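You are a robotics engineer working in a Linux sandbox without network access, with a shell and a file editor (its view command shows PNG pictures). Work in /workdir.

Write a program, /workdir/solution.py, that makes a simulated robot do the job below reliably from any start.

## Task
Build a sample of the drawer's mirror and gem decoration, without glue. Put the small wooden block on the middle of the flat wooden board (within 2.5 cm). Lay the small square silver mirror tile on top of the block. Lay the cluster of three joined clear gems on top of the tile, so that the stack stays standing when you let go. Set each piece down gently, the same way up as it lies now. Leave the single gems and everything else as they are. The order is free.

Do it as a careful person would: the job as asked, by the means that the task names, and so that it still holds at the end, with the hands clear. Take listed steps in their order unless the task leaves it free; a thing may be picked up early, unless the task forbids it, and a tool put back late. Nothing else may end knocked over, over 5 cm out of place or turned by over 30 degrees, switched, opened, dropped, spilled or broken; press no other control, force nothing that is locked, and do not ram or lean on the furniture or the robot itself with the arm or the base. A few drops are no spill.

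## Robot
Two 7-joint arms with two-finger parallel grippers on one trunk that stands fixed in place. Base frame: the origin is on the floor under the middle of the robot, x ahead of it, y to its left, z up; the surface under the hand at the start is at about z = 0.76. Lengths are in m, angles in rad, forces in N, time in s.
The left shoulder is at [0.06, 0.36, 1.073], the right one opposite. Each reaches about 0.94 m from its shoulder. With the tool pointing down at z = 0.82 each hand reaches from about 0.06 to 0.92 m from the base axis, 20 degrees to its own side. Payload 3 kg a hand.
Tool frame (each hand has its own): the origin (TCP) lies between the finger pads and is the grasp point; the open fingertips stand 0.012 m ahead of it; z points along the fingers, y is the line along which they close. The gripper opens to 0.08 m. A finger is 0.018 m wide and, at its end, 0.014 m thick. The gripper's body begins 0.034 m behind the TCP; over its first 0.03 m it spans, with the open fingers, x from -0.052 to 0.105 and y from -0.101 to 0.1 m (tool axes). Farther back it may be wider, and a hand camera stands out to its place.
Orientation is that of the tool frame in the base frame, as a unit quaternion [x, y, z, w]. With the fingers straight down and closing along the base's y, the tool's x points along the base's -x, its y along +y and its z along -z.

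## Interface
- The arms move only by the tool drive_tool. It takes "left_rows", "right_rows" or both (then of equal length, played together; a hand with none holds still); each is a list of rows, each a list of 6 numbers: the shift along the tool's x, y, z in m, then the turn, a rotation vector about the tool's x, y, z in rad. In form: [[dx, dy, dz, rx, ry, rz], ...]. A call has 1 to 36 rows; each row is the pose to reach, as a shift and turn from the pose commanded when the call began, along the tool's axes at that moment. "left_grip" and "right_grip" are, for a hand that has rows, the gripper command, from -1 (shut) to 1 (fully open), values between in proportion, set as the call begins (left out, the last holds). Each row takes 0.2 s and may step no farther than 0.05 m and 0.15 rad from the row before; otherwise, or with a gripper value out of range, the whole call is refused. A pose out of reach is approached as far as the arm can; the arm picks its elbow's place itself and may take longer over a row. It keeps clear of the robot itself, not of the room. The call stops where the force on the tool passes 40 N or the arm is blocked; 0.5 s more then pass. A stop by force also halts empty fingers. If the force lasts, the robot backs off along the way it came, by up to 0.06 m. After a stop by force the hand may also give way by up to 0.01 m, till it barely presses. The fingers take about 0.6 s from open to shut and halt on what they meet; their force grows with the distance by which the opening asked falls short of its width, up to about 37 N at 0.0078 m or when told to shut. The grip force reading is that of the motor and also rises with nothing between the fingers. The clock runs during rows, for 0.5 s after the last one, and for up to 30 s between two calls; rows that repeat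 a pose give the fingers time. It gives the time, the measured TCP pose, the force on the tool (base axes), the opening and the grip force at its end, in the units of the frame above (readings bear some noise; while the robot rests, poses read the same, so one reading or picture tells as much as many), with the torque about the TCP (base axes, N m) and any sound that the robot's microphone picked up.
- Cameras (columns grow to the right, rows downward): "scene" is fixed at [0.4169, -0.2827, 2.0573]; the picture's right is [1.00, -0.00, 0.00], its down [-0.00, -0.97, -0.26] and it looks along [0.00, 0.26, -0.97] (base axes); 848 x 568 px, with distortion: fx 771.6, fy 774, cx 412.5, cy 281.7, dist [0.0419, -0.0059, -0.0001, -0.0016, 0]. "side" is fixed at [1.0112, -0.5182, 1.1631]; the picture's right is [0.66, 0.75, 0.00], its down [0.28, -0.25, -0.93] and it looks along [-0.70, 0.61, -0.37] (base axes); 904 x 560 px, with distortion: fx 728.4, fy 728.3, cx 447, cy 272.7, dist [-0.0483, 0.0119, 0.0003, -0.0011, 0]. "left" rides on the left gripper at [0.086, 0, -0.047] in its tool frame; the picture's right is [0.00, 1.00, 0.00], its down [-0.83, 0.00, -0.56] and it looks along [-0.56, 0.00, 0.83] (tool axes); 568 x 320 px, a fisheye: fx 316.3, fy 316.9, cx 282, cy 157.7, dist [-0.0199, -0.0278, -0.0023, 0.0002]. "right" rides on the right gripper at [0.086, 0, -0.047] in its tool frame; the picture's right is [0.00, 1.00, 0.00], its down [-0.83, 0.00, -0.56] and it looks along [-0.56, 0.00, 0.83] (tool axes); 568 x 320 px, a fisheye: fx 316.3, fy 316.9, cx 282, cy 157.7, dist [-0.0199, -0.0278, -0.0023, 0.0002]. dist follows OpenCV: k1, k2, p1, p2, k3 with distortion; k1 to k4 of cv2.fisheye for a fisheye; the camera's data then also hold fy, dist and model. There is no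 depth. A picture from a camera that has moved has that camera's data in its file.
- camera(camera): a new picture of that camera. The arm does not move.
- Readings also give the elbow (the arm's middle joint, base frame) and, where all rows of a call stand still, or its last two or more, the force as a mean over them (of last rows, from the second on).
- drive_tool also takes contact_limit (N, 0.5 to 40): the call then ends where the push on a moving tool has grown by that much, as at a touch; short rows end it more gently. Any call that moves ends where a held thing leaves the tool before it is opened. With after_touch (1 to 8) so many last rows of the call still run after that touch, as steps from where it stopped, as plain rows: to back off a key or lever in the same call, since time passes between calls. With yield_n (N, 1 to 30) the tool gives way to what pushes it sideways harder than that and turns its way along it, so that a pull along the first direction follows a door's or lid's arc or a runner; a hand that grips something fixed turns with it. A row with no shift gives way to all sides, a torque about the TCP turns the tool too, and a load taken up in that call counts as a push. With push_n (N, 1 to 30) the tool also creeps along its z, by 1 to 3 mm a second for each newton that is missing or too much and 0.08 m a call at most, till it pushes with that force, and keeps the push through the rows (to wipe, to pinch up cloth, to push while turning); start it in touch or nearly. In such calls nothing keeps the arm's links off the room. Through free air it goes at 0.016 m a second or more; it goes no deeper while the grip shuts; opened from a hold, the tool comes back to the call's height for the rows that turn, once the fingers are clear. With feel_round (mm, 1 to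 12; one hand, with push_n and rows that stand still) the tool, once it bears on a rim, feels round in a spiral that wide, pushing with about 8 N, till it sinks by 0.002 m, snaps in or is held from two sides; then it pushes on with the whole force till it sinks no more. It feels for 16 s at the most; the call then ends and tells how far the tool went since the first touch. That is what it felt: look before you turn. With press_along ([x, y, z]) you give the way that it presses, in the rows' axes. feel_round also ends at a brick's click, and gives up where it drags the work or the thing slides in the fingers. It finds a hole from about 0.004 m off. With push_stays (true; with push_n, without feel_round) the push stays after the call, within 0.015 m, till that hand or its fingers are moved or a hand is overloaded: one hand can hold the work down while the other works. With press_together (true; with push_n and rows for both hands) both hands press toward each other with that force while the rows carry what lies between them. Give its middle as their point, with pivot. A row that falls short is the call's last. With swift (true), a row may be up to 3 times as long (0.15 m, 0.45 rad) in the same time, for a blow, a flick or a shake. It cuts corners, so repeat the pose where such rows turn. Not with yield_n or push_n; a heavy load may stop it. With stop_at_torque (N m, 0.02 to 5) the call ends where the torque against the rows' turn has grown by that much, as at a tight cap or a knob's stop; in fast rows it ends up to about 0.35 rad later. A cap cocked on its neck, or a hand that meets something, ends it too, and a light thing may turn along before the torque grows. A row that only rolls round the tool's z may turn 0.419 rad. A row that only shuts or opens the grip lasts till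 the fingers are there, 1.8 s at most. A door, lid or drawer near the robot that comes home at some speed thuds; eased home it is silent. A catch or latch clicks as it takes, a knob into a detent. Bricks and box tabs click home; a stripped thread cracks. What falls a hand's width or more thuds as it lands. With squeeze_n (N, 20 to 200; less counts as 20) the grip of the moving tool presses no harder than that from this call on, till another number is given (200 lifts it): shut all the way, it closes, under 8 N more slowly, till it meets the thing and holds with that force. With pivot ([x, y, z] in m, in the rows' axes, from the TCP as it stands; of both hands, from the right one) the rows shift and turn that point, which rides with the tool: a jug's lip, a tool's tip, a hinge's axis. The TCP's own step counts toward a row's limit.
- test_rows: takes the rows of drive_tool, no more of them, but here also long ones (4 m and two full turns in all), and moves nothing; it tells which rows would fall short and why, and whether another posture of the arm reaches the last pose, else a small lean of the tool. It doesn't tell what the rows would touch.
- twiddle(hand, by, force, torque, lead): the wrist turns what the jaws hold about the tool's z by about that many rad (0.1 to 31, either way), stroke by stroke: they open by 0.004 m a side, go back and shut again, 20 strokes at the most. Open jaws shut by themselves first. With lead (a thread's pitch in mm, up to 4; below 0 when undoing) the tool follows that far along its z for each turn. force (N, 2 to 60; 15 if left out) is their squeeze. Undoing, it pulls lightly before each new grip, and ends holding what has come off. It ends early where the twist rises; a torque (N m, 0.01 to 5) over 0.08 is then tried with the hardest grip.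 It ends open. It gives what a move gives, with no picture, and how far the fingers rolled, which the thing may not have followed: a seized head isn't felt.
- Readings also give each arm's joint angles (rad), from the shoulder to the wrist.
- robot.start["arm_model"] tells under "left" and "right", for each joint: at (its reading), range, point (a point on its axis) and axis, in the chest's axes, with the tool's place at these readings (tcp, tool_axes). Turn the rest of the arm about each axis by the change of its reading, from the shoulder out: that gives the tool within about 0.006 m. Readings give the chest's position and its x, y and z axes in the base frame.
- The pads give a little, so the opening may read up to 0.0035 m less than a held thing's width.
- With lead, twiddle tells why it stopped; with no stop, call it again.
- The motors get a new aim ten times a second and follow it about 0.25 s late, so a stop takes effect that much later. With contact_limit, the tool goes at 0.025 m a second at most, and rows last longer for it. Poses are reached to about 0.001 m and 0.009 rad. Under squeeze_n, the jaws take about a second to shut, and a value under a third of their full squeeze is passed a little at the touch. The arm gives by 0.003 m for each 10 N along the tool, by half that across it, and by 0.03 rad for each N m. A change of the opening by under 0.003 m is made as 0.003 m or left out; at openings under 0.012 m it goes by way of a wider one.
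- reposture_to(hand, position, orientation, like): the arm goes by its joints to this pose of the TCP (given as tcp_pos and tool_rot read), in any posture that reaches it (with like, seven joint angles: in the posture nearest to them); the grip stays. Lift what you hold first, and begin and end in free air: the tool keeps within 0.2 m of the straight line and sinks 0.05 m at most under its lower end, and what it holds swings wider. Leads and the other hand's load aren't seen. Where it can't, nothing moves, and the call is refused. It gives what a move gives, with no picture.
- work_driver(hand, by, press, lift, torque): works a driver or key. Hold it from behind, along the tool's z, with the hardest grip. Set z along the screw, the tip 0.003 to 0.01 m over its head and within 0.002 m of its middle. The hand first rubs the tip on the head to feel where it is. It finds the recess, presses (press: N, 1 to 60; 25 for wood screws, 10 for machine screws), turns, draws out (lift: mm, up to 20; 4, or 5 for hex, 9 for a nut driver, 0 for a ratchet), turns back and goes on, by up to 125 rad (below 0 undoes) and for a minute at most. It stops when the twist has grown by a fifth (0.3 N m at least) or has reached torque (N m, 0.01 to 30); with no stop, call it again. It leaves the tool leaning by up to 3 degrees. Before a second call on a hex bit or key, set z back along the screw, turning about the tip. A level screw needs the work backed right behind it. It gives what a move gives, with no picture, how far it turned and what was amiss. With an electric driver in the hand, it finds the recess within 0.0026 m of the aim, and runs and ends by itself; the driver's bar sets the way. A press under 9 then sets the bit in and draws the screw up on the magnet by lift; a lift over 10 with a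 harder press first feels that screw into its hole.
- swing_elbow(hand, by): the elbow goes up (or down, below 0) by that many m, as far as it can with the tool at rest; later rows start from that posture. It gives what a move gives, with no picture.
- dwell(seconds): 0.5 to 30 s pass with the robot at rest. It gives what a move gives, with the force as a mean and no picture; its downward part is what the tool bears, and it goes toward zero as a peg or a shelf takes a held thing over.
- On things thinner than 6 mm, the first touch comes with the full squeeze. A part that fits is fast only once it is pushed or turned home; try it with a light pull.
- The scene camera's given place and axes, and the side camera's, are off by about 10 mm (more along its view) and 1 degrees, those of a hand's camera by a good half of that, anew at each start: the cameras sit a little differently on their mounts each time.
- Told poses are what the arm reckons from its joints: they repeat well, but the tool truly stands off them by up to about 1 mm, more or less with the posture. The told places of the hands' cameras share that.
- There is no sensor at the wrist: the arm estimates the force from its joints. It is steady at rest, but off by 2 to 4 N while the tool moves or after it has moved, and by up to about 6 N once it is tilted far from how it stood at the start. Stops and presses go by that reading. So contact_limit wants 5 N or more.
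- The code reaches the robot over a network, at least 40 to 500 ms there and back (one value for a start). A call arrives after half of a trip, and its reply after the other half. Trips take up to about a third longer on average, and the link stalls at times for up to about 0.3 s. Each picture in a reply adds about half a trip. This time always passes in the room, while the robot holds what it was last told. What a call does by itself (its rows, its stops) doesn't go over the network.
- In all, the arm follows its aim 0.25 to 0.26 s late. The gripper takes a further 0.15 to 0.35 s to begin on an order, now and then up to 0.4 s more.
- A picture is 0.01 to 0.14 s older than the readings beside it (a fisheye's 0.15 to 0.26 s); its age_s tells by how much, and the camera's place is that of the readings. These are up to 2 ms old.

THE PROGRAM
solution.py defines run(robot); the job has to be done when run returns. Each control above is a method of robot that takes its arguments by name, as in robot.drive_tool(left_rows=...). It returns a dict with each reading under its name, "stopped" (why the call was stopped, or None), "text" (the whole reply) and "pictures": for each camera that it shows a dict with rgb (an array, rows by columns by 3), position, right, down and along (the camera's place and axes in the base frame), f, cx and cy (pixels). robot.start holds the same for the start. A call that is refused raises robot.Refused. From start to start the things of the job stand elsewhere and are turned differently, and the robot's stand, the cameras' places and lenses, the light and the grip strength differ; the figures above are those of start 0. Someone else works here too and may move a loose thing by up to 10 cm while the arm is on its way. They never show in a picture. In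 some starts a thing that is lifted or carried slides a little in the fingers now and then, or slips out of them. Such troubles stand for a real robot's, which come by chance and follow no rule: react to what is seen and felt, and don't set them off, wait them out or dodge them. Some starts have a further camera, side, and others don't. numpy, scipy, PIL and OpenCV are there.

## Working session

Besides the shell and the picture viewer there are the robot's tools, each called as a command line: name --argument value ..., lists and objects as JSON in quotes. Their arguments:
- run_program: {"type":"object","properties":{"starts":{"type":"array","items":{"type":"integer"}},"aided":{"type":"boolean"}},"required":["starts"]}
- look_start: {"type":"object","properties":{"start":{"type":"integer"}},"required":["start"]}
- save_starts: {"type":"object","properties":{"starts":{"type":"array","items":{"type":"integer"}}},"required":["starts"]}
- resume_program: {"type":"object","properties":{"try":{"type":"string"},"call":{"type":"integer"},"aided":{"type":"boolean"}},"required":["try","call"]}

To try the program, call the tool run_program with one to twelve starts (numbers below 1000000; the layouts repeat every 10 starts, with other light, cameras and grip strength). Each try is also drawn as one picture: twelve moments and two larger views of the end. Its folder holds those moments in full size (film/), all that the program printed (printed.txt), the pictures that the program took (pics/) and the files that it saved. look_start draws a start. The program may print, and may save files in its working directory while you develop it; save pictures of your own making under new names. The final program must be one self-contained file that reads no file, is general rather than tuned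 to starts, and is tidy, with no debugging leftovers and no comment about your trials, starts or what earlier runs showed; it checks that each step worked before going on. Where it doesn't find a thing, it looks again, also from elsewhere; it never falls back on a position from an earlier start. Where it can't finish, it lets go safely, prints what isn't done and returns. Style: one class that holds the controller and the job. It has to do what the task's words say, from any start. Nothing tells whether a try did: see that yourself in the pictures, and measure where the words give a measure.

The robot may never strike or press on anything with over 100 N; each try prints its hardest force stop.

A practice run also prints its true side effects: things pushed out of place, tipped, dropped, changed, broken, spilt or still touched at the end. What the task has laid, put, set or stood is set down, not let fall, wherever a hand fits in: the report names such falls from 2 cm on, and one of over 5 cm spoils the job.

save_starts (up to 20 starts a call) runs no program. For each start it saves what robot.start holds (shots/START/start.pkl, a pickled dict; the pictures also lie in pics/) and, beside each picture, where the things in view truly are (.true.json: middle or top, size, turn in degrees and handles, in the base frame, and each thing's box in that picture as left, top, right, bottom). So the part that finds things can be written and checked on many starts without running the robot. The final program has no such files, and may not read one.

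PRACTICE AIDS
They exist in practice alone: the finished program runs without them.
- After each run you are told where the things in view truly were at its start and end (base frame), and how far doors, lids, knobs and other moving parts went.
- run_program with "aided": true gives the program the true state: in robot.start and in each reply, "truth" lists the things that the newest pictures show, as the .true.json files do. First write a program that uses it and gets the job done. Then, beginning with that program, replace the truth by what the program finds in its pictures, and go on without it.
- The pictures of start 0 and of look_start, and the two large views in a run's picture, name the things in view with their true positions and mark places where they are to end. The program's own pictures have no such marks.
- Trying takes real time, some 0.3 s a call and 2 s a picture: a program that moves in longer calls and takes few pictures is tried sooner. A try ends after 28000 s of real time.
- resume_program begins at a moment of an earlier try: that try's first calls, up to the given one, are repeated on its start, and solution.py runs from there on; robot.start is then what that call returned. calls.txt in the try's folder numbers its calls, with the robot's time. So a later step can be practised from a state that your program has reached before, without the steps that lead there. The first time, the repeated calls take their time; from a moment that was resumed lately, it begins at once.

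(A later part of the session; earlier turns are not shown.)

```bash
cd /workdir; sed -n 420,800p dev/main.py
```

```text
        total, share = (cv2.filter2D(image, -1, kernel, borderType=cv2.BORDER_CONSTANT)
                        for image in (values * seen, seen))
        return total / np.maximum(share, 0.5)

    @staticmethod
    def peaks(score, places, count, apart):
        """Indices of the highest scores that lie apart from each other."""
        score, found = score.copy(), []
        for _ in range(count):
            found.append(np.unravel_index(score.argmax(), score.shape))
            score[np.linalg.norm(places - places[found[-1]], axis=-1) < apart] = -np.inf
        return found

    # ---------------------------------------------------------------- seeing the board

    def board_guesses(self, view, centre, reach, count):
        """Poses at which a board-sized patch of wood stands out from its surroundings."""
        cell = 0.004
        places, colour, seen = self.top_view(view, centre, np.add(reach, 0.13), cell, BOARD_TOP)
        wood = self.woodiness(colour)
        window = np.dstack(np.meshgrid(*[cell * np.arange(-34, 35)] * 2))
        yaws, scores = np.radians(np.arange(0, 180, 5)), []
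        for yaw in yaws:
            out = (abs(self.turned(window, -yaw)) - BOARD_HALF).max(-1)
            scores.append(self.mean_over(wood, seen, out < 0)
                          - self.mean_over(wood, seen, (out > 0) & (out < 0.02)))
        best, turn = np.max(scores, 0), np.argmax(scores, 0)
        best[(abs(places - centre) > reach).any(-1)] = -1
        return [np.r_[places[i], yaws[turn[i]]] for i in self.peaks(best, places, count, 0.12)]

    def board_rim(self, view, pose, slack):
        """Rays to where the wood ends near the board's rim, their sides, and the sides in view."""
        counts = (20, 36, 20, 36)
        normals, half = self.heading(pose[2] + np.arange(4) * np.pi / 2), np.tile(BOARD_HALF, 2)
        side = np.repeat(np.arange(4), counts)
        along = np.concatenate([np.linspace(-0.92, 0.92, n) for n in counts]) * half[side - 1]
        rim = pose[:2] + normals[side] * half[side, None] + normals[side - 1] * along[:, None]
        steps = np.arange(-slack - 0.003, slack + 0.003, 0.0002)
        xy = rim[:, None] + steps[:, None] * normals[side, None]
        points = np.dstack([xy, np.full(xy.shape[:2], BOARD_TOP)])
        pixels = self.project(view, points)
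        yellow = self.sample(cv2.GaussianBlur(view.yellow, (0, 0), 0.8), pixels)
        yellow = cv2.GaussianBlur(yellow, (13, 1), 2)
        seen = self.sample(cv2.erode(view.free, np.ones((7, 7))), pixels)[:, 4:-4] > 0.99
        drop = (yellow[:, :-8] - yellow[:, 8:]) * seen
        at = drop.argmax(1)
        good = (drop.max(1) > 12) & (at > 5) & (at < drop.shape[1] - 6)
        rays = (points[np.arange(len(at)), at + 4][good] - view.origin) @ view.axes.T
        return rays, side[good], side[seen.all(1)]

    def rim_misfit(self, view, pose, rim):
        rays, side = rim[0] @ view.axes, rim[1]
        xy = view.origin[:2] + rays[:, :2] * (BOARD_TOP - view.origin[2]) / rays[:, 2:]
        return ((xy - pose[:2]) * self.heading(pose[2] + side * np.pi / 2)).sum(1) - BOARD_HALF[side % 2]

    def solve_board(self, views, rims, pose, mount=None):
        """The board's pose that fits the rims best; given a first guess of it, the mount as well."""
        def misfits(unknowns):
            if mount is not None:
                for view in views:
                    self.remount(view, unknowns[3:])
            errors = [self.rim_misfit(view, unknowns[:3], rim) / 0.0005 for view, rim in zip(views, rims)]
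            return np.concatenate([*errors, (unknowns[:3] - pose) * [20, 20, 2], unknowns[3:] / 0.008])

        start = pose if mount is None else np.r_[pose, mount]
        unknowns = least_squares(misfits, start, loss="soft_l1", x_scale=0.01).x
        misfits(unknowns)
        return unknowns[:3], None if mount is None else unknowns[3:]

    def fit_board(self, view, pose):
        """The pose that best fits the rim near this one, and the rim points found on each side."""
        mount = None if view.camera in self.mounts else np.zeros(6)
        for slack in (0.018, 0.008, 0.003):
            rim = self.board_rim(view, pose, slack)
            pose, mount = self.solve_board([view], [rim], pose, mount)
        on_rim = abs(self.rim_misfit(view, pose, rim)) < 0.002
        return pose, np.bincount(rim[1][on_rim], minlength=4)

    def spot_board(self, view, centre):
        """The board's pose if at least three of its sides show near centre."""
        pose, support = self.fit_board(view, self.board_guesses(view, centre, 0.16, 1)[0])
        return pose if np.sort(support)[1] >= 6 and support.sum() >= 45 else None

    def board_moved(self, view):
        """Check the board against its known pose, and follow it if it has left that."""
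        _, found, in_view = self.board_rim(view, self.board, 0.004)
        found, in_view = np.bincount(found, minlength=4), np.bincount(in_view, minlength=4)
        if (found >= 0.4 * in_view - 2).all():
            return False
        guesses = (self.board, self.board_guesses(view, self.board[:2], 0.12, 1)[0])
        pose, support = max((self.fit_board(view, guess) for guess in guesses),
                            key=lambda fit: fit[1].sum())
        if support.sum() < found.sum() + 6:
            return False
        self.set_board(pose)
        return True

    def set_board(self, pose):
        if self.board is not None:
            self.shift_stack(pose[:2] - self.board[:2])
        self.board = pose

    def calibrate(self, board):
        """Find how the hand's camera truly sits from several views of the board."""
        views, rims = [], []
        for shift, z, yaw in (((-0.03, 0.08), 0.95, 0.0), ((-0.03, -0.08), 0.95, 0.0),
                              ((-0.01, 0.02), 0.93, -1.0), ((-0.01, -0.02), 0.93, 1.0), (0, 0.86, 0.0)):
            view = self.look_from(board[:2] + shift, z, yaw)
            pose = self.spot_board(view, board[:2])
            if pose is not None:
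                board = np.r_[pose[:2], board[2] + self.wrap(pose[2] - board[2], np.pi)]
                views.append(view)
                rims.append(self.board_rim(view, board, 0.003))
        if len(views) < 4:
            return False
        mount = np.zeros(6)
        for _ in range(3):
            board, mount = self.solve_board(views, rims, board, mount)
            errors = [self.rim_misfit(view, board, rim) for view, rim in zip(views, rims)]
            rims = [self.board_rim(view, board, 0.002) for view in views]
        if any(len(error) < 30 or np.median(abs(error)) > 0.0007 for error in errors):
            return False
        self.mounts[self.hand] = mount
        self.set_board(board)
        return True

    # ---------------------------------------------------------------- seeing the pieces

    def square_score(self, slopes, half, cell):
        """How well the four edges of a square show around each place of a top view."""
        window = np.dstack(np.meshgrid(*[cell * np.arange(-10, 11)] * 2))
        size, best = slopes[0].shape[1::-1], 0
        for yaw in np.radians(np.arange(0, 90, 10)):
            weakness = 0
            for angle in (yaw, yaw + np.pi / 2):
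                cos, sin = self.heading(angle).astype(np.float32)
                u, v = np.moveaxis(self.turned(window, -angle), 2, 0)
                line = (np.exp(-2 * (u / cell) ** 2) * (abs(v) < 0.009)).astype(np.float32)
                line /= line.sum()
                across = cv2.filter2D(slopes[0] * cos + slopes[1] * sin, -1, line)
                along = cv2.filter2D(np.linalg.norm(slopes[1] * cos - slopes[0] * sin, axis=2), -1, line)
                edge = cv2.dilate(np.linalg.norm(across, axis=2) - 0.7 * along, np.ones((2, 2)))
                edge = np.log1p(np.clip(edge, 0, 0.2) / 0.01)
                for reach in (-half / cell, half / cell):
                    shift = np.array([[1, 0, reach * cos], [0, 1, reach * sin]])
                    weakness = weakness + 1 / (0.2 + cv2.warpAffine(edge, shift, size))
            best = np.maximum(best, 1.25 / weakness)
        return best

    def candidates(self, view, piece, centre, reach, count):
        """Points of the picture that look most like the top of the piece."""
        cell = 0.0015 if view.camera == "scene" else 0.001
        z = TABLE + 0.004 + HEIGHT[piece]
        places, colour, seen = self.top_view(view, centre, np.add(reach, 0.04), cell, z)
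        seen = cv2.erode(seen, np.ones((5, 5)))
        soft = cv2.GaussianBlur(colour, (0, 0), 0.8)
        slopes = [cv2.Sobel(soft, -1, *way, ksize=1) * seen[..., None] for way in ((1, 0), (0, 1))]
        wood, grain = self.woodiness(colour), np.clip(np.hypot(*slopes)[..., 0] / 0.12, 0, 1)
        radius = np.hypot(*np.meshgrid(*[np.arange(-0.039, 0.0391, cell)] * 2))

        def ring(values, inner, outer):
            return self.mean_over(values, seen, (radius >= inner) & (radius < outer))

        if piece == "block":
            score = ring(wood, 0, 0.009) - 0.5 * ring(wood, 0.027, 0.037) - 0.5
            score += 0.7 * self.square_score(slopes, 0.011, cell) - 0.5 * ring(grain, 0.027, 0.037)
        elif piece == "tile":
            busy = np.maximum(grain, colour[..., 0] < -0.9)
            warm, blue = (np.interp(colour[..., 1], span, ends).astype(np.float32)
                          for span, ends in (((0.25, 0.4), (0, 1)), ((-0.3, -0.1), (1, 0))))
            score = self.square_score(slopes, 0.011, cell) - 0.3 * ring(grain, 0, 0.007)
            score -= 0.8 * ring(busy, 0.02, 0.032) + 0.5 * (ring(warm, 0, 0.009) + ring(blue, 0, 0.032))
        else:
            score = ring(grain * (1 - 0.7 * wood), 0, 0.018) - ring(grain, 0.026, 0.038)
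        score[(abs(places - centre) > reach).any(-1) | (seen < 1)] = -1
        return [np.r_[places[i], z] for i in self.peaks(score, places, count, 0.025)]

    def edge_match(self, view, model, poses, blur):
        """For each pose, how clearly the model's edges show there, from 0 to 1."""
        edges = self.placed(model, poses)
        sight = view.origin - edges[:, :, 0]
        facing = ((edges[:, :, 2:] - poses[:, None, None, :3]) * sight[:, :, None]).sum(-1).max(-1)
        ends = self.project(view, edges[:, :, :2])
        run = ends[:, :, 1] - ends[:, :, 0]
        length = np.linalg.norm(run, axis=-1) + 1e-6
        count = 2 if len(model) > 20 else 4
        shares = (np.arange(count, dtype=np.float32) + 0.5) / count
        pixels = ends[:, :, :1] + run[:, :, None] * shares[:, None]
        scale = view.lens["f"] / np.linalg.norm(view.origin - poses[0, :3])
        dx, dy = (self.sample(slope, pixels).mean(2) for slope in self.slopes(view, blur * scale))
        step = np.linalg.norm(dx * run[..., 1:] - dy * run[..., :1], axis=-1) / length
        strength = np.log1p(np.minimum(step, 0.5) / 0.03) / np.log1p(0.5 / 0.03)
        hidden = (self.sample(view.telling, pixels) < 0.99).mean(2)
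        strength += np.minimum(2 * hidden, 1) * (0.3 - strength)
        weight = (facing > 0.05 * np.linalg.norm(sight, axis=-1)) * np.minimum(length / (0.008 * scale), 1)
        return (strength * weight).sum(1) / np.maximum(weight.sum(1), 1e-6)

    def gem_grain(self, view, poses, radius, z, blur=0.0):
        """For each pose of the cluster, how busy the picture is on a ring round each gem's axis."""
        scale = view.lens["f"] / np.linalg.norm(view.origin - poses[0, :3])
        grain = cv2.GaussianBlur(view.grain, (0, 0), max(0.5, blur * scale))
        return self.mean_at(view, grain, self.placed(self.gem_rings(radius, z, 1.75).reshape(-1, 3), poses))

    def match(self, view, piece, poses, blur, model=None):
        """For each pose, how well the picture shows the piece there, from about 0 to 1."""
        model = self.outlines[piece] if model is None else model
        score = self.edge_match(view, model, poses, blur)
        if piece == "cluster":
            outer, inner, around = (self.gem_grain(view, poses, radius, z, blur)
                                    for radius, z in ((0.008, 0.002), (0.004, 0.004), (0.0135, 0.001)))
            score = (score + (outer + inner) / 2 - around) / 2
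            if piece not in self.last_held:
                return score
            # Once handled, it may lie face down and show the plain backs of its gems.
            backs = self.edge_match(view, model + 0.005 * UP, poses, blur)
            return np.maximum(score, backs - 0.1 - self.gem_grain(view, poses, 0.005, HEIGHT[piece]))
        face = self.placed(self.face_points(piece), poses)
        woodier = self.mean_at(view, view.warmth - WOOD_WARMTH, face)
        wrong = -woodier if piece == "block" else woodier
        return score - np.clip(5 * wrong, 0, 0.6)

    def fit(self, view, piece, guess, reach, model=None):
        """Score and pose of the best match within reach of the guess."""
        def around(centre, count, step, turns):
            shifts = step * np.arange(-count, count + 1)
            grid = centre + np.stack(np.meshgrid(shifts, shifts, 0, turns, 0, 0), -1).reshape(-1, 6)
            return self.seated(piece, grid) if loose else grid

        loose = guess[2] <= BOARD_TOP
        if loose and piece != "block" and self.built:
            for mask in (view.free, view.telling):
                self.blank(mask, view, "block", self.where["block"])
        poses = around(guess, round(reach / 0.0015), 0.0015, np.arange(0, SYMMETRY[piece], 0.131))
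        scores = self.match(view, piece, poses, 0.001, model)
        fits = []
        for i in self.peaks(scores, poses * [1, 1, 0, 0.01, 0, 0], 3, 0.0028):
            pose = poses[i]
            for step, blur in ((0.0006, 0.0005), (0.0002, 0.0003)):
                near = around(pose, 2, step, np.arange(-2, 3) * step / 0.014)
                near_scores = self.match(view, piece, near, blur, model)
                pose = near[near_scores.argmax()]
            fits.append((near_scores.max(), pose))
        score, pose = max(fits, key=lambda fit: fit[0])
        from_afar = view.origin[2] - pose[2] > 0.13
        return score - from_afar * self.doubt(view, piece, pose), pose

    def doubt(self, view, piece, pose):
        """How much speaks for a look-alike: clutter around it, or a pattern on a plain face."""
        busy = np.linalg.norm(np.hypot(*self.slopes(view, 1.0)), axis=2)
        around = view.telling.copy()
        for name, known in [*self.where.items(), (piece, pose)]:
            self.blank(around, view, name, known)
        radii = np.linspace(0, 0.014, 5) + (0.026 if piece == "cluster" else 0.021)
        ring = (radii[:, None, None] * self.heading(np.arange(36) * np.pi / 18)).reshape(-1, 2)
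        pixels = self.project(view, pose[:3] + np.pad(ring, ((0, 0), (0, 1))))
        seen = self.sample(around, pixels) > 0.99
        clutter = (self.sample(busy, pixels)[seen] > 0.12).sum() / max(seen.sum(), 1)
        pattern = 0.0
        if piece != "cluster":
            face = self.placed(self.face_points(piece), pose[None])
            pattern = self.mean_at(view, (busy > 0.15).astype(np.float32), face)[0]
        return 1.2 * max(clutter - 0.05, 0) + 0.6 * max(pattern - 0.2, 0)

    def resting_poses(self, view, piece, top):
        """The ways the piece can lie on the table or the board with its top seen at this point."""
        poses = []
        for level, way in ((TABLE, 1), (BOARD_TOP, -1)):
            share = (level + HEIGHT[piece] - view.origin[2]) / (top[2] - view.origin[2])
            xy = (view.origin + share * (top - view.origin))[:2]
            reached = np.linalg.norm(xy - SHOULDER[self.hand]) < FULL_REACH
            if reached and way * self.outside_board(xy) > -0.004:
                poses.append(np.r_[xy, level, 0, 0, 0])
        return poses

    def spot(self, view, piece, centre, reach):
        """Poses at which the picture may show the piece, the likeliest first."""
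        fits = [self.fit(view, piece, guess, 0.006)
                for top in self.candidates(view, piece, centre, reach, 3)
                for guess in self.resting_poses(view, piece, top)]
        fits.sort(key=lambda fit: -fit[0])
        return [pose for score, pose in fits if score > FAINT_MATCH][:3]

    def confirm(self, piece, guess, outlooks, least=GOOD_MATCH, seen=()):
        """Look at the guessed piece from each (shift, height, yaw) till two sightings agree.

        Gives the last view, with the piece's pose in it, or None.
        """
        seen = list(seen)
        for shift, z, yaw in outlooks:
            view = self.look_from(guess[:2] + shift, z, yaw)
            score, view.pose = self.fit(view, piece, guess, 0.009)
            if score > least:
                if any(np.linalg.norm(view.pose[:2] - other[:2]) < 0.005 for other in seen):
                    return view
                seen.append(view.pose)
        return None

    def close_in(self, piece, guess, yaw):
        """Check from both sides that the guessed piece lies low, then look at it from close by."""
        high = [(self.turned([-0.01, aside], yaw), SAFE_Z, yaw) for aside in (0.045, -0.045)]
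        view = self.confirm(piece, guess, high, FAINT_MATCH)
        if view is None:
            return None
        close = [(0, guess[2] + height, yaw + turn) for height, turn in ((0.14, 0), (0.10, 0), (0.12, -0.7))]
        return self.confirm(piece, view.pose, close, seen=[view.pose])

    # ---------------------------------------------------------------- searching

    def sweep(self):
        """Places from which the hand cameras together see the whole work area."""
        places = [np.array([x, y]) for x in (0.46, 0.62, 0.30, 0.76) for y in (0.13, 0.40)]
        for side in (SIDE[self.hand], -SIDE[self.hand]):
            yield from (xy * [1, side] for xy in places)

    def survey(self):
        self.park()
        self.scene = self.look("scene")

    def find_board(self):
        """Find the board, and calibrate the working hand's camera on it if that is still to do."""
        def lookouts():
            if self.board is not None:
                yield from [self.board[:2]] * 2
                self.survey()
            yield from (pose[:2] for pose in self.board_guesses(self.scene, WORK_CENTRE, WORK_REACH, 3))
            yield from self.sweep()

        for xy in lookouts():
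            self.choose_hand(xy)
            try:
                pose = self.spot_board(self.look_from(xy - [0.03, 0], SAFE_Z), xy)
                if pose is not None and self.hand in self.mounts:
                    return self.set_board(pose)
                if pose is not None and self.calibrate(pose):
                    return None
            except RuntimeError as trouble:
                print(f"Looking for the board: {trouble}.")
        raise LookupError("the board was not found")

    def lookouts(self, piece):
        """Places and hand yaws from which to look for a piece, the most promising first."""
        for top in self.candidates(self.scene, piece, WORK_CENTRE, WORK_REACH, 4):
            yield top[:2], 0.0
        for yaw in (0.0, 0.8):
            yield from ((xy, yaw) for xy in self.sweep())

    def search(self, piece, lookouts):
        """Go from lookout to lookout till the piece is seen from close by; gives that view or None."""
        for xy, yaw in lookouts:
            self.choose_hand(xy, self.board[:2])
            if self.hand not in self.mounts:
                self.find_board()
            try:
                view = self.look_from(xy - 0.03 * self.heading(yaw), SAFE_Z, yaw)
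                for guess in self.spot(view, piece, xy + 0.025 * self.heading(yaw), 0.16):
                    close = self.close_in(piece, guess, yaw)
                    if close is not None:
                        self.where[piece] = close.pose
                        return close
            except RuntimeError as trouble:
                print(f"Looking for the {piece}: {trouble}.")
        return None

    def find(self, piece):
        """A close view of the piece: on the stack, where it last was, or anywhere."""
        if piece in self.where:
            last = self.where[piece][:2]
            view = self.see_on_stack(piece) or self.search(piece, [(last, yaw) for yaw in (0.0, 1.2, -1.2)])
            if view is not None:
                return view
            if self.built and np.linalg.norm(last - self.stack_middle()) < 0.06:
                loose = [name for name in PIECES[self.built:] if name in self.last_held]
                self.in_the_way, self.built = [*PIECES[self.built - 1::-1], *loose], 0
                raise RuntimeError(f"the {piece} may be leaning on the stack, which has to come down")
            self.survey()
        view = self.search(piece, self.lookouts(piece))
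        if view is None:
            raise LookupError(f"the {piece} was not found")
        return view

    # ---------------------------------------------------------------- picking up
```

```bash
cd /workdir; sed -n 800,1174p dev/main.py; cat dev/tail.py
```

```text
    # ---------------------------------------------------------------- picking up

    def grasp_option(self, piece, pose, yaw, shift):
        """A grasp at this hand yaw, shifted along the finger width, with the room that it has."""
        across = self.turned(self.rim_points(piece, pose)[:, :2] - pose[:2], -yaw)[:, 1]
        middle, half = (across.max() + across.min()) / 2, np.ptp(across) / 2
        xy = pose[:2] + self.turned([shift, middle], yaw)
        finger = np.dstack(np.meshgrid(np.linspace(-0.009, 0.009, 10), half + np.linspace(0, 0.021, 12)))
        swept = xy + self.turned(np.r_[finger, -finger], yaw)
        level = self.ground(pose) + GRASP_HEIGHT[piece]
        return SimpleNamespace(
            xy=xy, yaw=yaw, shift=shift, opening=2 * half + 0.010, offset=-np.array([shift, middle]),
            swept=swept, room=self.clearance(swept, level, piece))

    def plan_grasp(self, view, piece, pose):
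        """The best square grasp; failing that, one that only serves to move the piece into the open."""
        def cost(grasp):
            landing = grasp.swept[np.tile(np.arange(12) > 1, 2)].reshape(-1, 2)
            clutter = self.mean_at(view, (view.grain > 0.5).astype(np.float32),
                                   np.c_[landing, np.full(len(landing), pose[2])])
            blocked = sum(np.linalg.norm(xy - pose[:2]) < 0.01 and abs(self.wrap(yaw - grasp.yaw, np.pi)) < 0.3
                          for xy, yaw in self.failed_grasps)
            return (abs(grasp.yaw) + 8 * clutter + 3 * blocked + 200 * abs(grasp.shift)
                    - 500 * min(grasp.room, 0.004))

        spacing = GRASP_SPACING[piece]
        yaws = self.wrap(pose[3] + np.pi / 2, spacing) + spacing * np.arange(-2, 3)
        options = [self.grasp_option(piece, pose, yaw, 0.0) for yaw in yaws if abs(yaw) < 1.7]
        options = [grasp for grasp in options if grasp.room > 0.0015]
        square = bool(options) and not pose[4:].any()
        if not options or not square and piece != "block":
            options = [self.grasp_option(piece, pose, yaw, shift)
                       for yaw in np.radians(np.arange(-90, 91, 5)) for shift in np.linspace(-0.012, 0.012, 13)]
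        grasp = min(options, key=cost)
        grasp.square = square
        return grasp

    def pick(self, piece, view):
        """Take the piece that this view shows; tells whether it sits square in the fingers."""
        pose = self.where[piece]
        grasp = self.plan_grasp(view, piece, pose)
        self.failed_grasps.append((pose[:2], grasp.yaw))
        standing = [other[2] + HEIGHT[name] for name, other in self.where.items()
                    if np.linalg.norm(other[:2] - pose[:2]) < 0.08]
        self.travel(grasp.xy, max(pose[2] + 0.04, max(standing) + FINGERTIP + 0.008), grasp.yaw)
        score, closer = self.fit(self.look(), piece, pose, 0.006)
        if score < FAINT_MATCH:
            raise RuntimeError(f"the {piece} is no longer where it was")
        if grasp.square and score > GOOD_MATCH and abs(closer[2] - pose[2]) < 0.001:
            pose = self.where[piece] = closer
            yaw = grasp.yaw + self.wrap(pose[3] + np.pi / 2 - grasp.yaw, GRASP_SPACING[piece])
            grasp = self.grasp_option(piece, pose, yaw, 0.0)
            grasp.square = True
        self.set_opening(grasp.opening)
        self.move(np.r_[grasp.xy, self.position[2]], grasp.yaw)

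        depth = FINGERTIP + GRASP_HEIGHT[piece]
        z = self.ground(pose) + depth
        if piece == "block" or pose[2] > BOARD_TOP:
            self.move(np.r_[grasp.xy, z + 0.0003], step=0.002, contact_limit=7)
        elif self.feel_down(z, 0.002) is None:
            raise RuntimeError(f"the fingers did not come down beside the {piece}")
        self.close_on(piece)
        self.failed_grasps.pop()
        self.held = SimpleNamespace(piece=piece, offset=grasp.offset, yaw=pose[3] - grasp.yaw, depth=depth)
        return grasp.square and self.reading("width") < WIDTH[piece] + 0.003

    # ---------------------------------------------------------------- carrying and setting down

    def held_pose(self):
        held = self.held
        return np.r_[self.position[:2] + self.turned(held.offset, self.aim.yaw),
                     self.position[2] - held.depth, held.yaw + self.aim.yaw, 0, 0]

    def move_piece(self, xy, level, yaw=None, lean=None):
        """Carry the held piece so that its middle comes to xy and its underside to level."""
        held = self.held
        offset = self.turned(held.offset, self.aim.yaw if yaw is None else yaw)
        try:
            self.move(np.r_[xy - offset, level + held.depth], yaw, lean, step=0.02, settle=0)
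        finally:
            self.check_hold()

    def check_hold(self):
        piece = self.held.piece
        self.where[piece] = self.held_pose()
        self.last_held[piece] = self.held_pose()[:2]
        if not self.gripping():
            self.held = None
            raise RuntimeError(f"the {piece} slipped out of the fingers")

    def measure_slide(self, view):
        """See how far the piece has slid: the block down the fingers, the others across them."""
        held, pose = self.held, self.held_pose()
        edges = self.outlines[held.piece]
        if held.piece != "cluster":
            edges = edges[abs(self.turned(edges[:, 1, :2] - edges[:, 0, :2], held.yaw)[:, 1]) > 0.005]
        if held.piece == "block":
            slides, way = np.arange(-0.003, 0.0121, 0.0004), -UP
        else:
            slides, way = np.arange(-0.012, 0.0121, 0.0004), np.r_[self.heading(self.aim.yaw), 0]
        view.telling = view.free
        scores = self.match(view, held.piece, pose + np.outer(slides, np.pad(way, (0, 3))), 0.0005, edges)
        slide = slides[(scores - 5 * abs(slides)).argmax()]
        if held.piece == "block":
            held.depth += max(slide, 0)
        else:
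            held.offset = held.offset + [slide, 0]

    def carry_block(self):
        """Take the block to the board's middle, with a look before and after the board's rim."""
        self.move_piece(self.held_pose()[:2], CARRY_LEVEL)
        for _ in range(8):
            path = np.linspace(self.held_pose()[:2], self.board[:2], 200)
            gaps = self.outside_board(path)
            marks = [mark for mark in (0.025, -0.015) if gaps[0] > mark + 0.008]
            self.move_piece(path[np.argmax(gaps < marks[0])] if marks else path[-1], CARRY_LEVEL, 0.0)
            view = self.look()
            self.board_moved(view)
            self.measure_slide(view)
            if np.linalg.norm(self.held_pose()[:2] - self.board[:2]) < 0.005:
                return
            if self.held.depth > FINGERTIP + GRASP_HEIGHT["block"] + 0.0055:
                raise RuntimeError("the block slid down in the fingers")
        raise RuntimeError("the middle of the board was not reached")

    def carry_to_stack(self):
        """Take the held piece to just above the stack, with a look at both on the way.

        It goes low and round the stack to its far side, where the camera has both in view.
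        """
        piece, below = self.held.piece, PIECES[self.built - 1]
        above = GOAL_LEVEL[piece] + CLEARANCE
        start = self.held_pose()[:2] - self.stack_middle()
        level = CARRY_LEVEL if np.linalg.norm(start) > 0.06 else above
        side = np.copysign(1, start[1])
        self.move_piece(self.held_pose()[:2], level)
        if level < above and start[0] < 0.05:
            if abs(start[1]) < 0.06:
                self.move_piece(self.stack_middle() + [start[0], 0.07 * side], level)
            self.move_piece(self.stack_middle() + [0.05, 0.07 * side], level, 0.0)
        self.move_piece(self.stack_middle() + [0.05, 0.025 * side], level, 0.0)
        view = self.look()
        moved = self.board_moved(view)
        score, pose = self.fit(view, below, self.where[below], 0.006)
        if score > GOOD_MATCH:
            self.shift_stack(pose[:2] - self.where[below][:2])
        elif moved or below not in self.overlooked:
            self.overlooked.add(below)
            self.set_aside()
            raise RuntimeError(f"the {below} was not seen in its place")
        if level < above:
            self.move_piece(self.held_pose()[:2], above)
        self.move_piece(self.stack_middle(), above)
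        self.measure_slide(self.look())
        self.move_piece(self.stack_middle(), above - 0.003)

    def set_down(self, level, leeway):
        """Lower the held piece and let go of it if it comes to rest within leeway of level."""
        touch = self.feel_down(level + self.held.depth, leeway)
        self.check_hold()
        if touch is None:
            return False
        if self.held.piece == "tile":
            # A fingertip may bear on the block as well, and would drag it along as it opens.
            self.drive(self.position + [0, 0, 0.001])
        self.held = None
        self.withdraw()
        return True

    def withdraw(self):
        """Open a little and rise clear of whatever is between the fingers."""
        if self.aim.opening < FULL_OPENING:
            self.set_opening(max(self.reading("width"), self.aim.opening) + 0.008)
        self.drive(self.position + [0, 0, 0.035], step=0.007, settle=0)

    def set_aside(self):
        """Lay the held piece on the nearest free corner of the board."""
        piece, here = self.held.piece, self.held_pose()
        corners = self.board[:2] + self.turned(CORNERS * [0.068, 0.026], self.board[2])
        corner = min(corners, key=lambda xy: np.linalg.norm(xy - here[:2])
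                     - 10 * min(self.clearance(xy, BOARD_TOP, piece), 0.04))
        path = np.linspace(here[:2], corner, 20)
        tops = [pose[2] + HEIGHT[name] + CLEARANCE for name, pose in self.where.items()
                if name != piece and self.outside_piece(name, path).min() < 0.04]
        level = max(here[2], CARRY_LEVEL, *tops)
        self.move_piece(here[:2], level)
        self.move_piece(corner, level)
        if level > BOARD_TOP + 0.02:
            self.move_piece(corner, BOARD_TOP + 0.02)
        if not self.set_down(BOARD_TOP, 0.012):
            raise RuntimeError("the corner of the board was not felt")

    def let_go(self):
        """After a failed step: set down what is still held and lift the hand clear."""
        if self.held is not None and self.gripping():
            self.feel_down(TABLE + self.held.depth, 0.016)
            self.where[self.held.piece] = self.held_pose()
        self.held = None
        if self.position[2] < TABLE + 0.08:
            self.withdraw()

    # ---------------------------------------------------------------- setting things right

    def upside_down(self, view, piece):
        """Whether the tile shows its dark back, or the cluster the plain backs of its gems."""
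        poses = self.where[piece][None]
        if piece == "tile":
            bevel = self.outlines[piece][:, :2].mean(1) * [0.95, 0.95, 1]
            return self.mean_at(view, view.colour[..., 0], self.placed(bevel, poses))[0] < -0.9
        return piece == "cluster" and self.gem_grain(view, poses, 0.005, HEIGHT[piece])[0] < 0.35

    def fallen_block(self, view):
        """If the block lies on its side, its pose with the yaw along its length."""
        pose, stretch = self.where["block"], HEIGHT["block"] / WIDTH["block"]
        lying = self.outlines["block"] * [stretch, 1, 1 / stretch]
        standing = self.fit(view, "block", pose, 0.004)[0]
        score, pose = max((self.fit(view, "block", pose + [0, 0, 0, turn, 0, 0], 0.004, lying)
                           for turn in (0, np.pi / 2)), key=lambda fit: fit[0])
        return pose if score > standing + 0.03 and not pose[4:].any() else None

    def stand_up(self, pose):
        """Take the fallen block with the hand leaning one way, and lay it aside leaning the other.

        Its top is the end that points away from where it left the fingers.
        """
        yaw = self.wrap(pose[3], np.pi)
        top_ahead = (pose[:2] - self.last_held["block"]) @ self.heading(yaw) > 0
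        first, last = np.outer((0.70, -0.38) if top_ahead else (-0.38, 0.70),
                               np.r_[self.heading(yaw + np.pi / 2), 0])
        grip = pose[:3] + 0.016 * UP + Rotation.from_rotvec(first).apply(FINGERTIP * UP)
        self.travel(grip[:2], grip[2] + 0.04, yaw)
        self.set_opening(WIDTH["block"] + 0.012)
        self.move(self.position, lean=first)
        self.move(grip, step=0.002, contact_limit=7)
        self.close_on("block")
        self.held = SimpleNamespace(piece="block", offset=np.zeros(2), yaw=0.0, depth=0.028)
        self.move_piece(grip[:2], CARRY_LEVEL, lean=last)
        self.set_aside()

    def point_across(self, place, gap, yaw=None, **options):
        """Point the hand level at the other arm, with its fingertips this far short of a place."""
        side = SIDE[self.hand]
        self.move(place + [0, side * (FINGERTIP + gap), 0], yaw, np.array([-side * np.pi / 2, 0, 0]), **options)

    def turn_over(self):
        """Let the other hand take the held piece from below, and lay it aside the other way up."""
        held, holder = self.held, self.hand
        empty = next(hand for hand in SIDE if hand != holder)
        self.move_piece(self.held_pose()[:2], SAFE_Z - held.depth)
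        self.move_piece(MEETING[:2], SAFE_Z - held.depth, 0.0)
        try:
            self.point_across(MEETING, 0.0)
            self.hand = empty
            middle = MEETING + [held.offset[0], 0, -SIDE[holder] * held.offset[1]]
            self.travel(MEETING[:2] + [0, 0.2 * SIDE[empty]], SAFE_Z, SIDE[empty] * np.pi / 2)
            self.point_across(middle, 0.03)
            self.set_opening(WIDTH[held.piece] + 0.018)
            self.point_across(middle, -HEIGHT[held.piece] - 0.0015, step=0.003, contact_limit=8)
            self.close_on(held.piece)
            holder, empty, held.offset = empty, holder, np.zeros(2)
        finally:
            self.hand = empty
            self.set_opening(self.reading("width") + 0.012)
            self.point_across(MEETING, 0.2)
            self.park()
            self.hand = holder
            self.move(self.position, 0.0, np.zeros(3))
        self.set_aside()

    def clear_away(self, piece):
        """Get a piece off the middle of the board."""
        view = self.find(piece)
        if np.linalg.norm(self.where[piece][:2] - self.board[:2]) < 0.04:
            self.pick(piece, view)
            self.set_aside()
        self.in_the_way.remove(piece)

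    # ---------------------------------------------------------------- the job

    def in_place(self, piece):
        pose = self.where[piece]
        return (abs(pose[2] - GOAL_LEVEL[piece]) < 0.001
                and np.linalg.norm(pose[:2] - self.stack_middle()) < TOLERANCE[piece])

    def see_on_stack(self, piece):
        """If the piece was last at the stack, a close view that shows it there at its height."""
        if piece not in self.where or np.linalg.norm(self.where[piece][:2] - self.stack_middle()) > 0.025:
            return None
        z = GOAL_LEVEL[piece]
        view = self.confirm(piece, np.r_[self.where[piece][:2], z, 0, 0, 0], (
            (0, z + 0.06, 0.0), (0, z + 0.13, 0.0), (0, z + 0.13, 0.7), (0, z + 0.07, 0.7)))
        if view is None:
            self.where[piece][2] = BOARD_TOP
        else:
            self.where[piece] = view.pose
        return view

    def take_stock(self):
        """After a failed step: find the board again and see how much of the stack still stands."""
        self.find_board()
        if self.see_on_stack(PIECES[self.built]) is None:
            while self.built and self.see_on_stack(PIECES[self.built - 1]) is None:
                self.built -= 1

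    def lay(self, piece):
        """One attempt at getting the next piece into its place and seeing it there."""
        view = self.find(piece)
        handled = piece in self.last_held
        fallen = self.fallen_block(view) if handled and piece == "block" else None
        if fallen is not None:
            return self.stand_up(fallen)
        upside_down = handled and self.upside_down(view, piece)
        if upside_down or not self.in_place(piece):
            if not self.pick(piece, view):
                return self.set_aside()
            if upside_down:
                return self.turn_over()
            if piece == "block":
                self.carry_block()
            else:
                self.carry_to_stack()
            if not self.set_down(GOAL_LEVEL[piece], 0.008 if piece == "block" else 0.0025):
                self.set_aside()
                raise RuntimeError(f"the {piece} met no support at the right height")
            view = self.see_on_stack(piece)
            if view is None:
                raise RuntimeError(f"the {piece} is not where it was set down")
        if self.board_moved(view):
            raise RuntimeError("the board has moved")
        if self.in_place(piece):
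            self.built += 1
        return None

    def build(self):
        self.hand = "right"
        self.park()
        self.hand = "left"
        self.survey()
        self.find_board()
        in_doubt = False
        for _ in range(MAX_ROUNDS):
            try:
                if in_doubt:
                    self.take_stock()
                    in_doubt = False
                if self.in_the_way:
                    self.clear_away(self.in_the_way[0])
                else:
                    self.lay(PIECES[self.built])
            except RuntimeError as trouble:
                print(f"Trying again: {trouble}.")
                self.let_go()
                in_doubt = True
            if self.built == len(PIECES):
                return

    def run(self):
        try:
            self.build()
        except (LookupError, RuntimeError, self.robot.Refused) as trouble:
            print(f"Giving up: {trouble}.")
        try:
            self.let_go()
            self.park()
        except (RuntimeError, self.robot.Refused) as trouble:
            print(f"The hand could not be parked: {trouble}.")
        if self.built == len(PIECES):
            print("Done: block, tile and cluster stand stacked on the middle of the board.")
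        else:
            print(f"Not done: the {', '.join(PIECES[self.built:])} could not be put in place.")


def run(robot):
    SampleBuilder(robot).run()


# ======== development only ========
from collections import Counter
import pickle as _pickle, sys as _sys, time as _time, traceback as _tb
class _Rec:
    def __init__(s, robot):
        s.r = robot; s.start = robot.start; s.Refused = robot.Refused; s.log = [('start', {}, dict(robot.start))]; s.notes = []
    def _call(s, name, k):
        f = _sys._getframe(2); chain = []
        while f and len(chain) < 9:
            if 'self' in f.f_locals and f.f_code.co_name not in ('send', 'drive', 'run', 'build', 'look_from'): chain.append(f.f_code.co_name)
            f = f.f_back
        o = getattr(s.r, name)(**k); s.log.append(('/'.join(chain[::-1]), k, dict(o))); return o
    def drive_tool(s, **k): return s._call('drive_tool', k)
    def camera(s, **k): return s._call('camera', k)
class _Dev(SampleBuilder):
    def note(s, *a): s.robot.notes.append((len(s.robot.log) - 1,) + a)
    def fit(s, view, piece, guess, reach, *a):
        r = super().fit(view, piece, guess, reach, *a); s.note('fit', _sys._getframe(1).f_code.co_name, piece, r[0], r[1].copy()); return r
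    def measure_slide(s, view):
        super().measure_slide(view); s.note('held', '', s.held.piece, 0, s.held_pose())
    def calibrate(s, board):
        r = super().calibrate(board); s.note('cal', s.hand, r, s.mounts.get(s.hand), s.board); return r
    def board_moved(s, view):
        r = super().board_moved(view); s.note('board', '', r, 0, s.board.copy()); return r
#EXTRA
def run(robot):
    rec = _Rec(robot); t = _time.process_time()
    try: _Dev(rec).run()
    except Exception: print(_tb.format_exc())
    finally:
        _pickle.dump((rec.log, rec.notes), open('rec.pkl', 'wb'))
        print('calls', len(rec.log), 'pics', sum('camera' in k for _, k, _ in rec.log), 'cpu %.0f' % (_time.process_time() - t))
```

run_program --starts '[53,54,55,56]' --aided true

```text
start 53: the program ran to its end; ended at 841 s after 424 calls; force stops 0; side effects: none; picture: runs/022_start53/film.png
truly, at the start (base frame, m): wooden block middle [0.636, 0.14, 0.772], turned -166.0 degrees; trial board middle [0.493, -0.04, 0.764], turned -73.0 degrees; mirror tile middle [0.44, -0.484, 0.761], turned -79.0 degrees; gem cluster middle [0.586, 0.114, 0.763], turned 166.0 degrees; clear gem middle [0.728, 0.213, 0.767], turned -137.0 degrees; clear gem middle [0.736, 0.238, 0.767], turned 155.0 degrees; clear gem middle [0.749, 0.197, 0.767], turned -8.0 degrees; white dish middle [0.755, 0.225, 0.773], turned -90.0 degrees; clear gem middle [0.757, 0.221, 0.767], turned -133.0 degrees; clear gem middle [0.764, 0.243, 0.767], turned -67.0 degrees; glue gun switch middle [0.805, -0.502, 0.887], slid to 0.0 (shut 0.0, open 0.01); black gem middle [0.732, 0.355, 0.767], turned 67.0 degrees; clear gem middle [0.785, 0.227, 0.767], turned -128.0 degrees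; glue stick middle [0.805, -0.552, 0.893], turned -90.0 degrees; orange gem middle [0.73, 0.392, 0.767], turned 91.0 degrees; orange gem middle [0.759, 0.359, 0.767], turned -83.0 degrees
truly, at the end (base frame, m): wooden block middle [0.493, -0.039, 0.781], turned -180.0 degrees; trial board middle [0.495, -0.037, 0.764], turned -73.0 degrees; mirror tile middle [0.493, -0.039, 0.794], turned 0.0 degrees; gem cluster middle [0.494, -0.039, 0.798], turned 65.0 degrees
truly, parts that move: glue gun switch slides from 0 (shut) to 10 (open) mm: 0 at the start, 0 to 0 on the way, 0 at the end; glue gun trigger slides from 0 (shut) to 14 (open) mm: -0 at the start, -0 to -0 on the way, -0 at the end
Trying again: the block slipped out of the fingers.
Trying again: the tile slipped out of the fingers.
Trying again: the fingers did not come down beside the tile.
Trying again: the cluster slipped out of the fingers.
Done: block, tile and cluster stand stacked on the middle of the board.
calls 425 pics 100 cpu 39

start 54: the program ran to its end; ended at 731 s after 451 calls; force stops 1, the hardest at 40 N; side effects: none; picture: runs/022_start54/film.png
truly, at the start (base frame, m): wooden block middle [0.661, 0.171, 0.772], turned -172.0 degrees; trial board middle [0.616, -0.062, 0.764], turned -51.0 degrees; mirror tile middle [0.701, -0.425, 0.761], turned -85.0 degrees; gem cluster middle [0.684, 0.273, 0.763], turned 104.0 degrees; clear gem middle [0.778, 0.263, 0.767], turned -137.0 degrees; clear gem middle [0.786, 0.288, 0.767], turned 154.0 degrees; clear gem middle [0.799, 0.247, 0.767], turned -8.0 degrees; white dish middle [0.805, 0.275, 0.773], turned -90.0 degrees; clear gem middle [0.807, 0.271, 0.767], turned -133.0 degrees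; clear gem middle [0.814, 0.293, 0.767], turned -67.0 degrees; clear gem middle [0.835, 0.277, 0.767], turned -128.0 degrees; black gem middle [0.782, 0.405, 0.767], turned 67.0 degrees; orange gem middle [0.809, 0.409, 0.767], turned -83.0 degrees; orange gem middle [0.78, 0.442, 0.767], turned 91.0 degrees; blue dish middle [0.805, 0.425, 0.773], turned -90.0 degrees; black gem middle [0.802, 0.431, 0.767], turned -136.0 degrees
truly, at the end (base frame, m): wooden block middle [0.615, -0.061, 0.781], turned -180.0 degrees; trial board middle [0.616, -0.061, 0.764], turned -51.0 degrees; mirror tile middle [0.61, -0.062, 0.794], turned 3.0 degrees; gem cluster middle [0.612, -0.064, 0.798], turned 62.0 degrees
truly, parts that move: glue gun switch slides from 0 (shut) to 10 (open) mm: 0 at the start, 0 to 0 on the way, 0 at the end; glue gun trigger slides from 0 (shut) to 14 (open) mm: -0 at the start, -0 to -0 on the way, -0 at the end
Trying again: the block slipped out of the fingers.
Trying again: the block is no longer where it was.
Trying again: the tile slipped out of the fingers.
Trying again: the tile slipped out of the fingers.
Trying again: the tile slipped out of the fingers.
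Trying again: the cluster slipped out of the fingers.
Done: block, tile and cluster stand stacked on the middle of the board.
calls 452 pics 113 cpu 42

start 55: the program ran to its end; ended at 1225 s after 754 calls; force stops 0; side effects: trial board was pushed out of place; picture: runs/022_start55/film.png
truly, at the start (base frame, m): wooden block middle [0.438, 0.034, 0.772], turned 166.0 degrees; trial board middle [0.528, -0.058, 0.764], turned -86.0 degrees; mirror tile middle [0.434, -0.253, 0.761], turned 41.0 degrees; gem cluster middle [0.475, 0.146, 0.763], turned 167.0 degrees; clear gem middle [0.728, 0.263, 0.767], turned -137.0 degrees; clear gem middle [0.749, 0.247, 0.767], turned -8.0 degrees; clear gem middle [0.736, 0.288, 0.767], turned 154.0 degrees; white dish middle [0.755, 0.275, 0.773], turned -90.0 degrees; clear gem middle [0.757, 0.271, 0.767], turned -133.0 degrees; clear gem middle [0.764, 0.293, 0.767], turned -67.0 degrees; clear gem middle [0.785, 0.277, 0.767], turned -128.0 degrees; glue gun switch middle [0.805, -0.452, 0.887], slid to 0.0 (shut 0.0, open 0.01); glue stick middle [0.805, -0.502, 0.893], turned -90.0 degrees; black gem middle [0.732, 0.405, 0.767], turned 67.0 degrees; orange gem middle [0.759, 0.409, 0.767], turned -83.0 degrees; hot glue gun middle [0.805, -0.478, 0.832], turned 90.0 degrees
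truly, at the end (base frame, m): wooden block middle [0.586, -0.009, 0.78], turned 148.0 degrees; trial board middle [0.586, -0.008, 0.764], turned -88.0 degrees; mirror tile middle [0.598, -0.015, 0.792], turned -6.0 degrees; gem cluster middle [0.475, 0.146, 0.763], turned 167.0 degrees
truly, parts that move: glue gun switch slides from 0 (shut) to 10 (open) mm: 0 at the start, 0 to 0 on the way, 0 at the end; glue gun trigger slides from 0 (shut) to 14 (open) mm: -0 at the start, -0 to -0 on the way, -0 at the end
Trying again: the block slipped out of the fingers.
Trying again: the tile slipped out of the fingers.
Trying again: the fingers missed the tile.
Trying again: the fingers missed the tile.
Trying again: the fingers missed the tile.
Trying again: the fingers missed the tile.
Trying again: the fingers missed the tile.
Trying again: the fingers missed the tile.
Trying again: the fingers missed the tile.
Trying again: the fingers missed the tile.
Trying again: the fingers missed the tile.
Trying again: the fingers missed the tile.
Trying again: the fingers missed the tile.
Trying again: the fingers missed the tile.
Trying again: the fingers missed the tile.
Trying again: the fingers missed the tile.
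Trying again: the fingers missed the tile.
Trying again: the fingers missed the tile.
Trying again: the fingers missed the tile.
Trying again: the fingers missed the tile.
Trying again: the fingers missed the tile.
Trying again: the fingers missed the tile.
Trying again: the fingers missed the tile.
Trying again: the fingers missed the tile.
Trying again: the fingers missed the tile.
Trying again: the fingers missed the tile.
Trying again: the fingers missed the tile.
Trying again: the fingers missed the tile.
Trying again: the fingers missed the tile.
Not done: the tile, cluster could not be put in place.
calls 755 pics 198 cpu 47

start 56: the program ran to its end; ended at 721 s after 412 calls; force stops 0; side effects: none; picture: runs/022_start56/film.png
truly, at the start (base frame, m): wooden block middle [0.562, 0.497, 0.772], turned -118.0 degrees; trial board middle [0.66, 0.05, 0.764], turned 13.0 degrees; mirror tile middle [0.496, -0.22, 0.761], turned 26.0 degrees; gem cluster middle [0.504, 0.289, 0.763], turned -173.0 degrees; black gem middle [0.732, 0.455, 0.767], turned 67.0 degrees; clear gem middle [0.728, 0.313, 0.767], turned -137.0 degrees; clear gem middle [0.736, 0.338, 0.767], turned 154.0 degrees; orange gem middle [0.73, 0.492, 0.767], turned 91.0 degrees; white dish middle [0.755, 0.325, 0.773], turned -90.0 degrees; black gem middle [0.752, 0.481, 0.767], turned -136.0 degrees; blue dish middle [0.755, 0.475, 0.773], turned -90.0 degrees; clear gem middle [0.749, 0.297, 0.767], turned -8.0 degrees; orange gem middle [0.759, 0.459, 0.767], turned -83.0 degrees; clear gem middle [0.757, 0.321, 0.767], turned -133.0 degrees; clear gem middle [0.764, 0.343, 0.767], turned -67.0 degrees; blue gem middle [0.763, 0.502, 0.767], turned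 -90.0 degrees
truly, at the end (base frame, m): wooden block middle [0.66, 0.049, 0.781], turned 0.0 degrees; trial board middle [0.661, 0.049, 0.764], turned 13.0 degrees; mirror tile middle [0.656, 0.047, 0.794], turned -83.0 degrees; gem cluster middle [0.659, 0.049, 0.798], turned 123.0 degrees
truly, parts that move: glue gun switch slides from 0 (shut) to 10 (open) mm: 0 at the start, 0 to 0 on the way, 0 at the end; glue gun trigger slides from 0 (shut) to 14 (open) mm: -0 at the start, -0 to -0 on the way, -0 at the end
Trying again: the block slipped out of the fingers.
Trying again: the fingers missed the block.
Trying again: the left hand does not reach [0.72 0.09 0.81].
Trying again: the tile slipped out of the fingers.
Trying again: the cluster slipped out of the fingers.
Done: block, tile and cluster stand stacked on the middle of the board.
calls 413 pics 104 cpu 40
```

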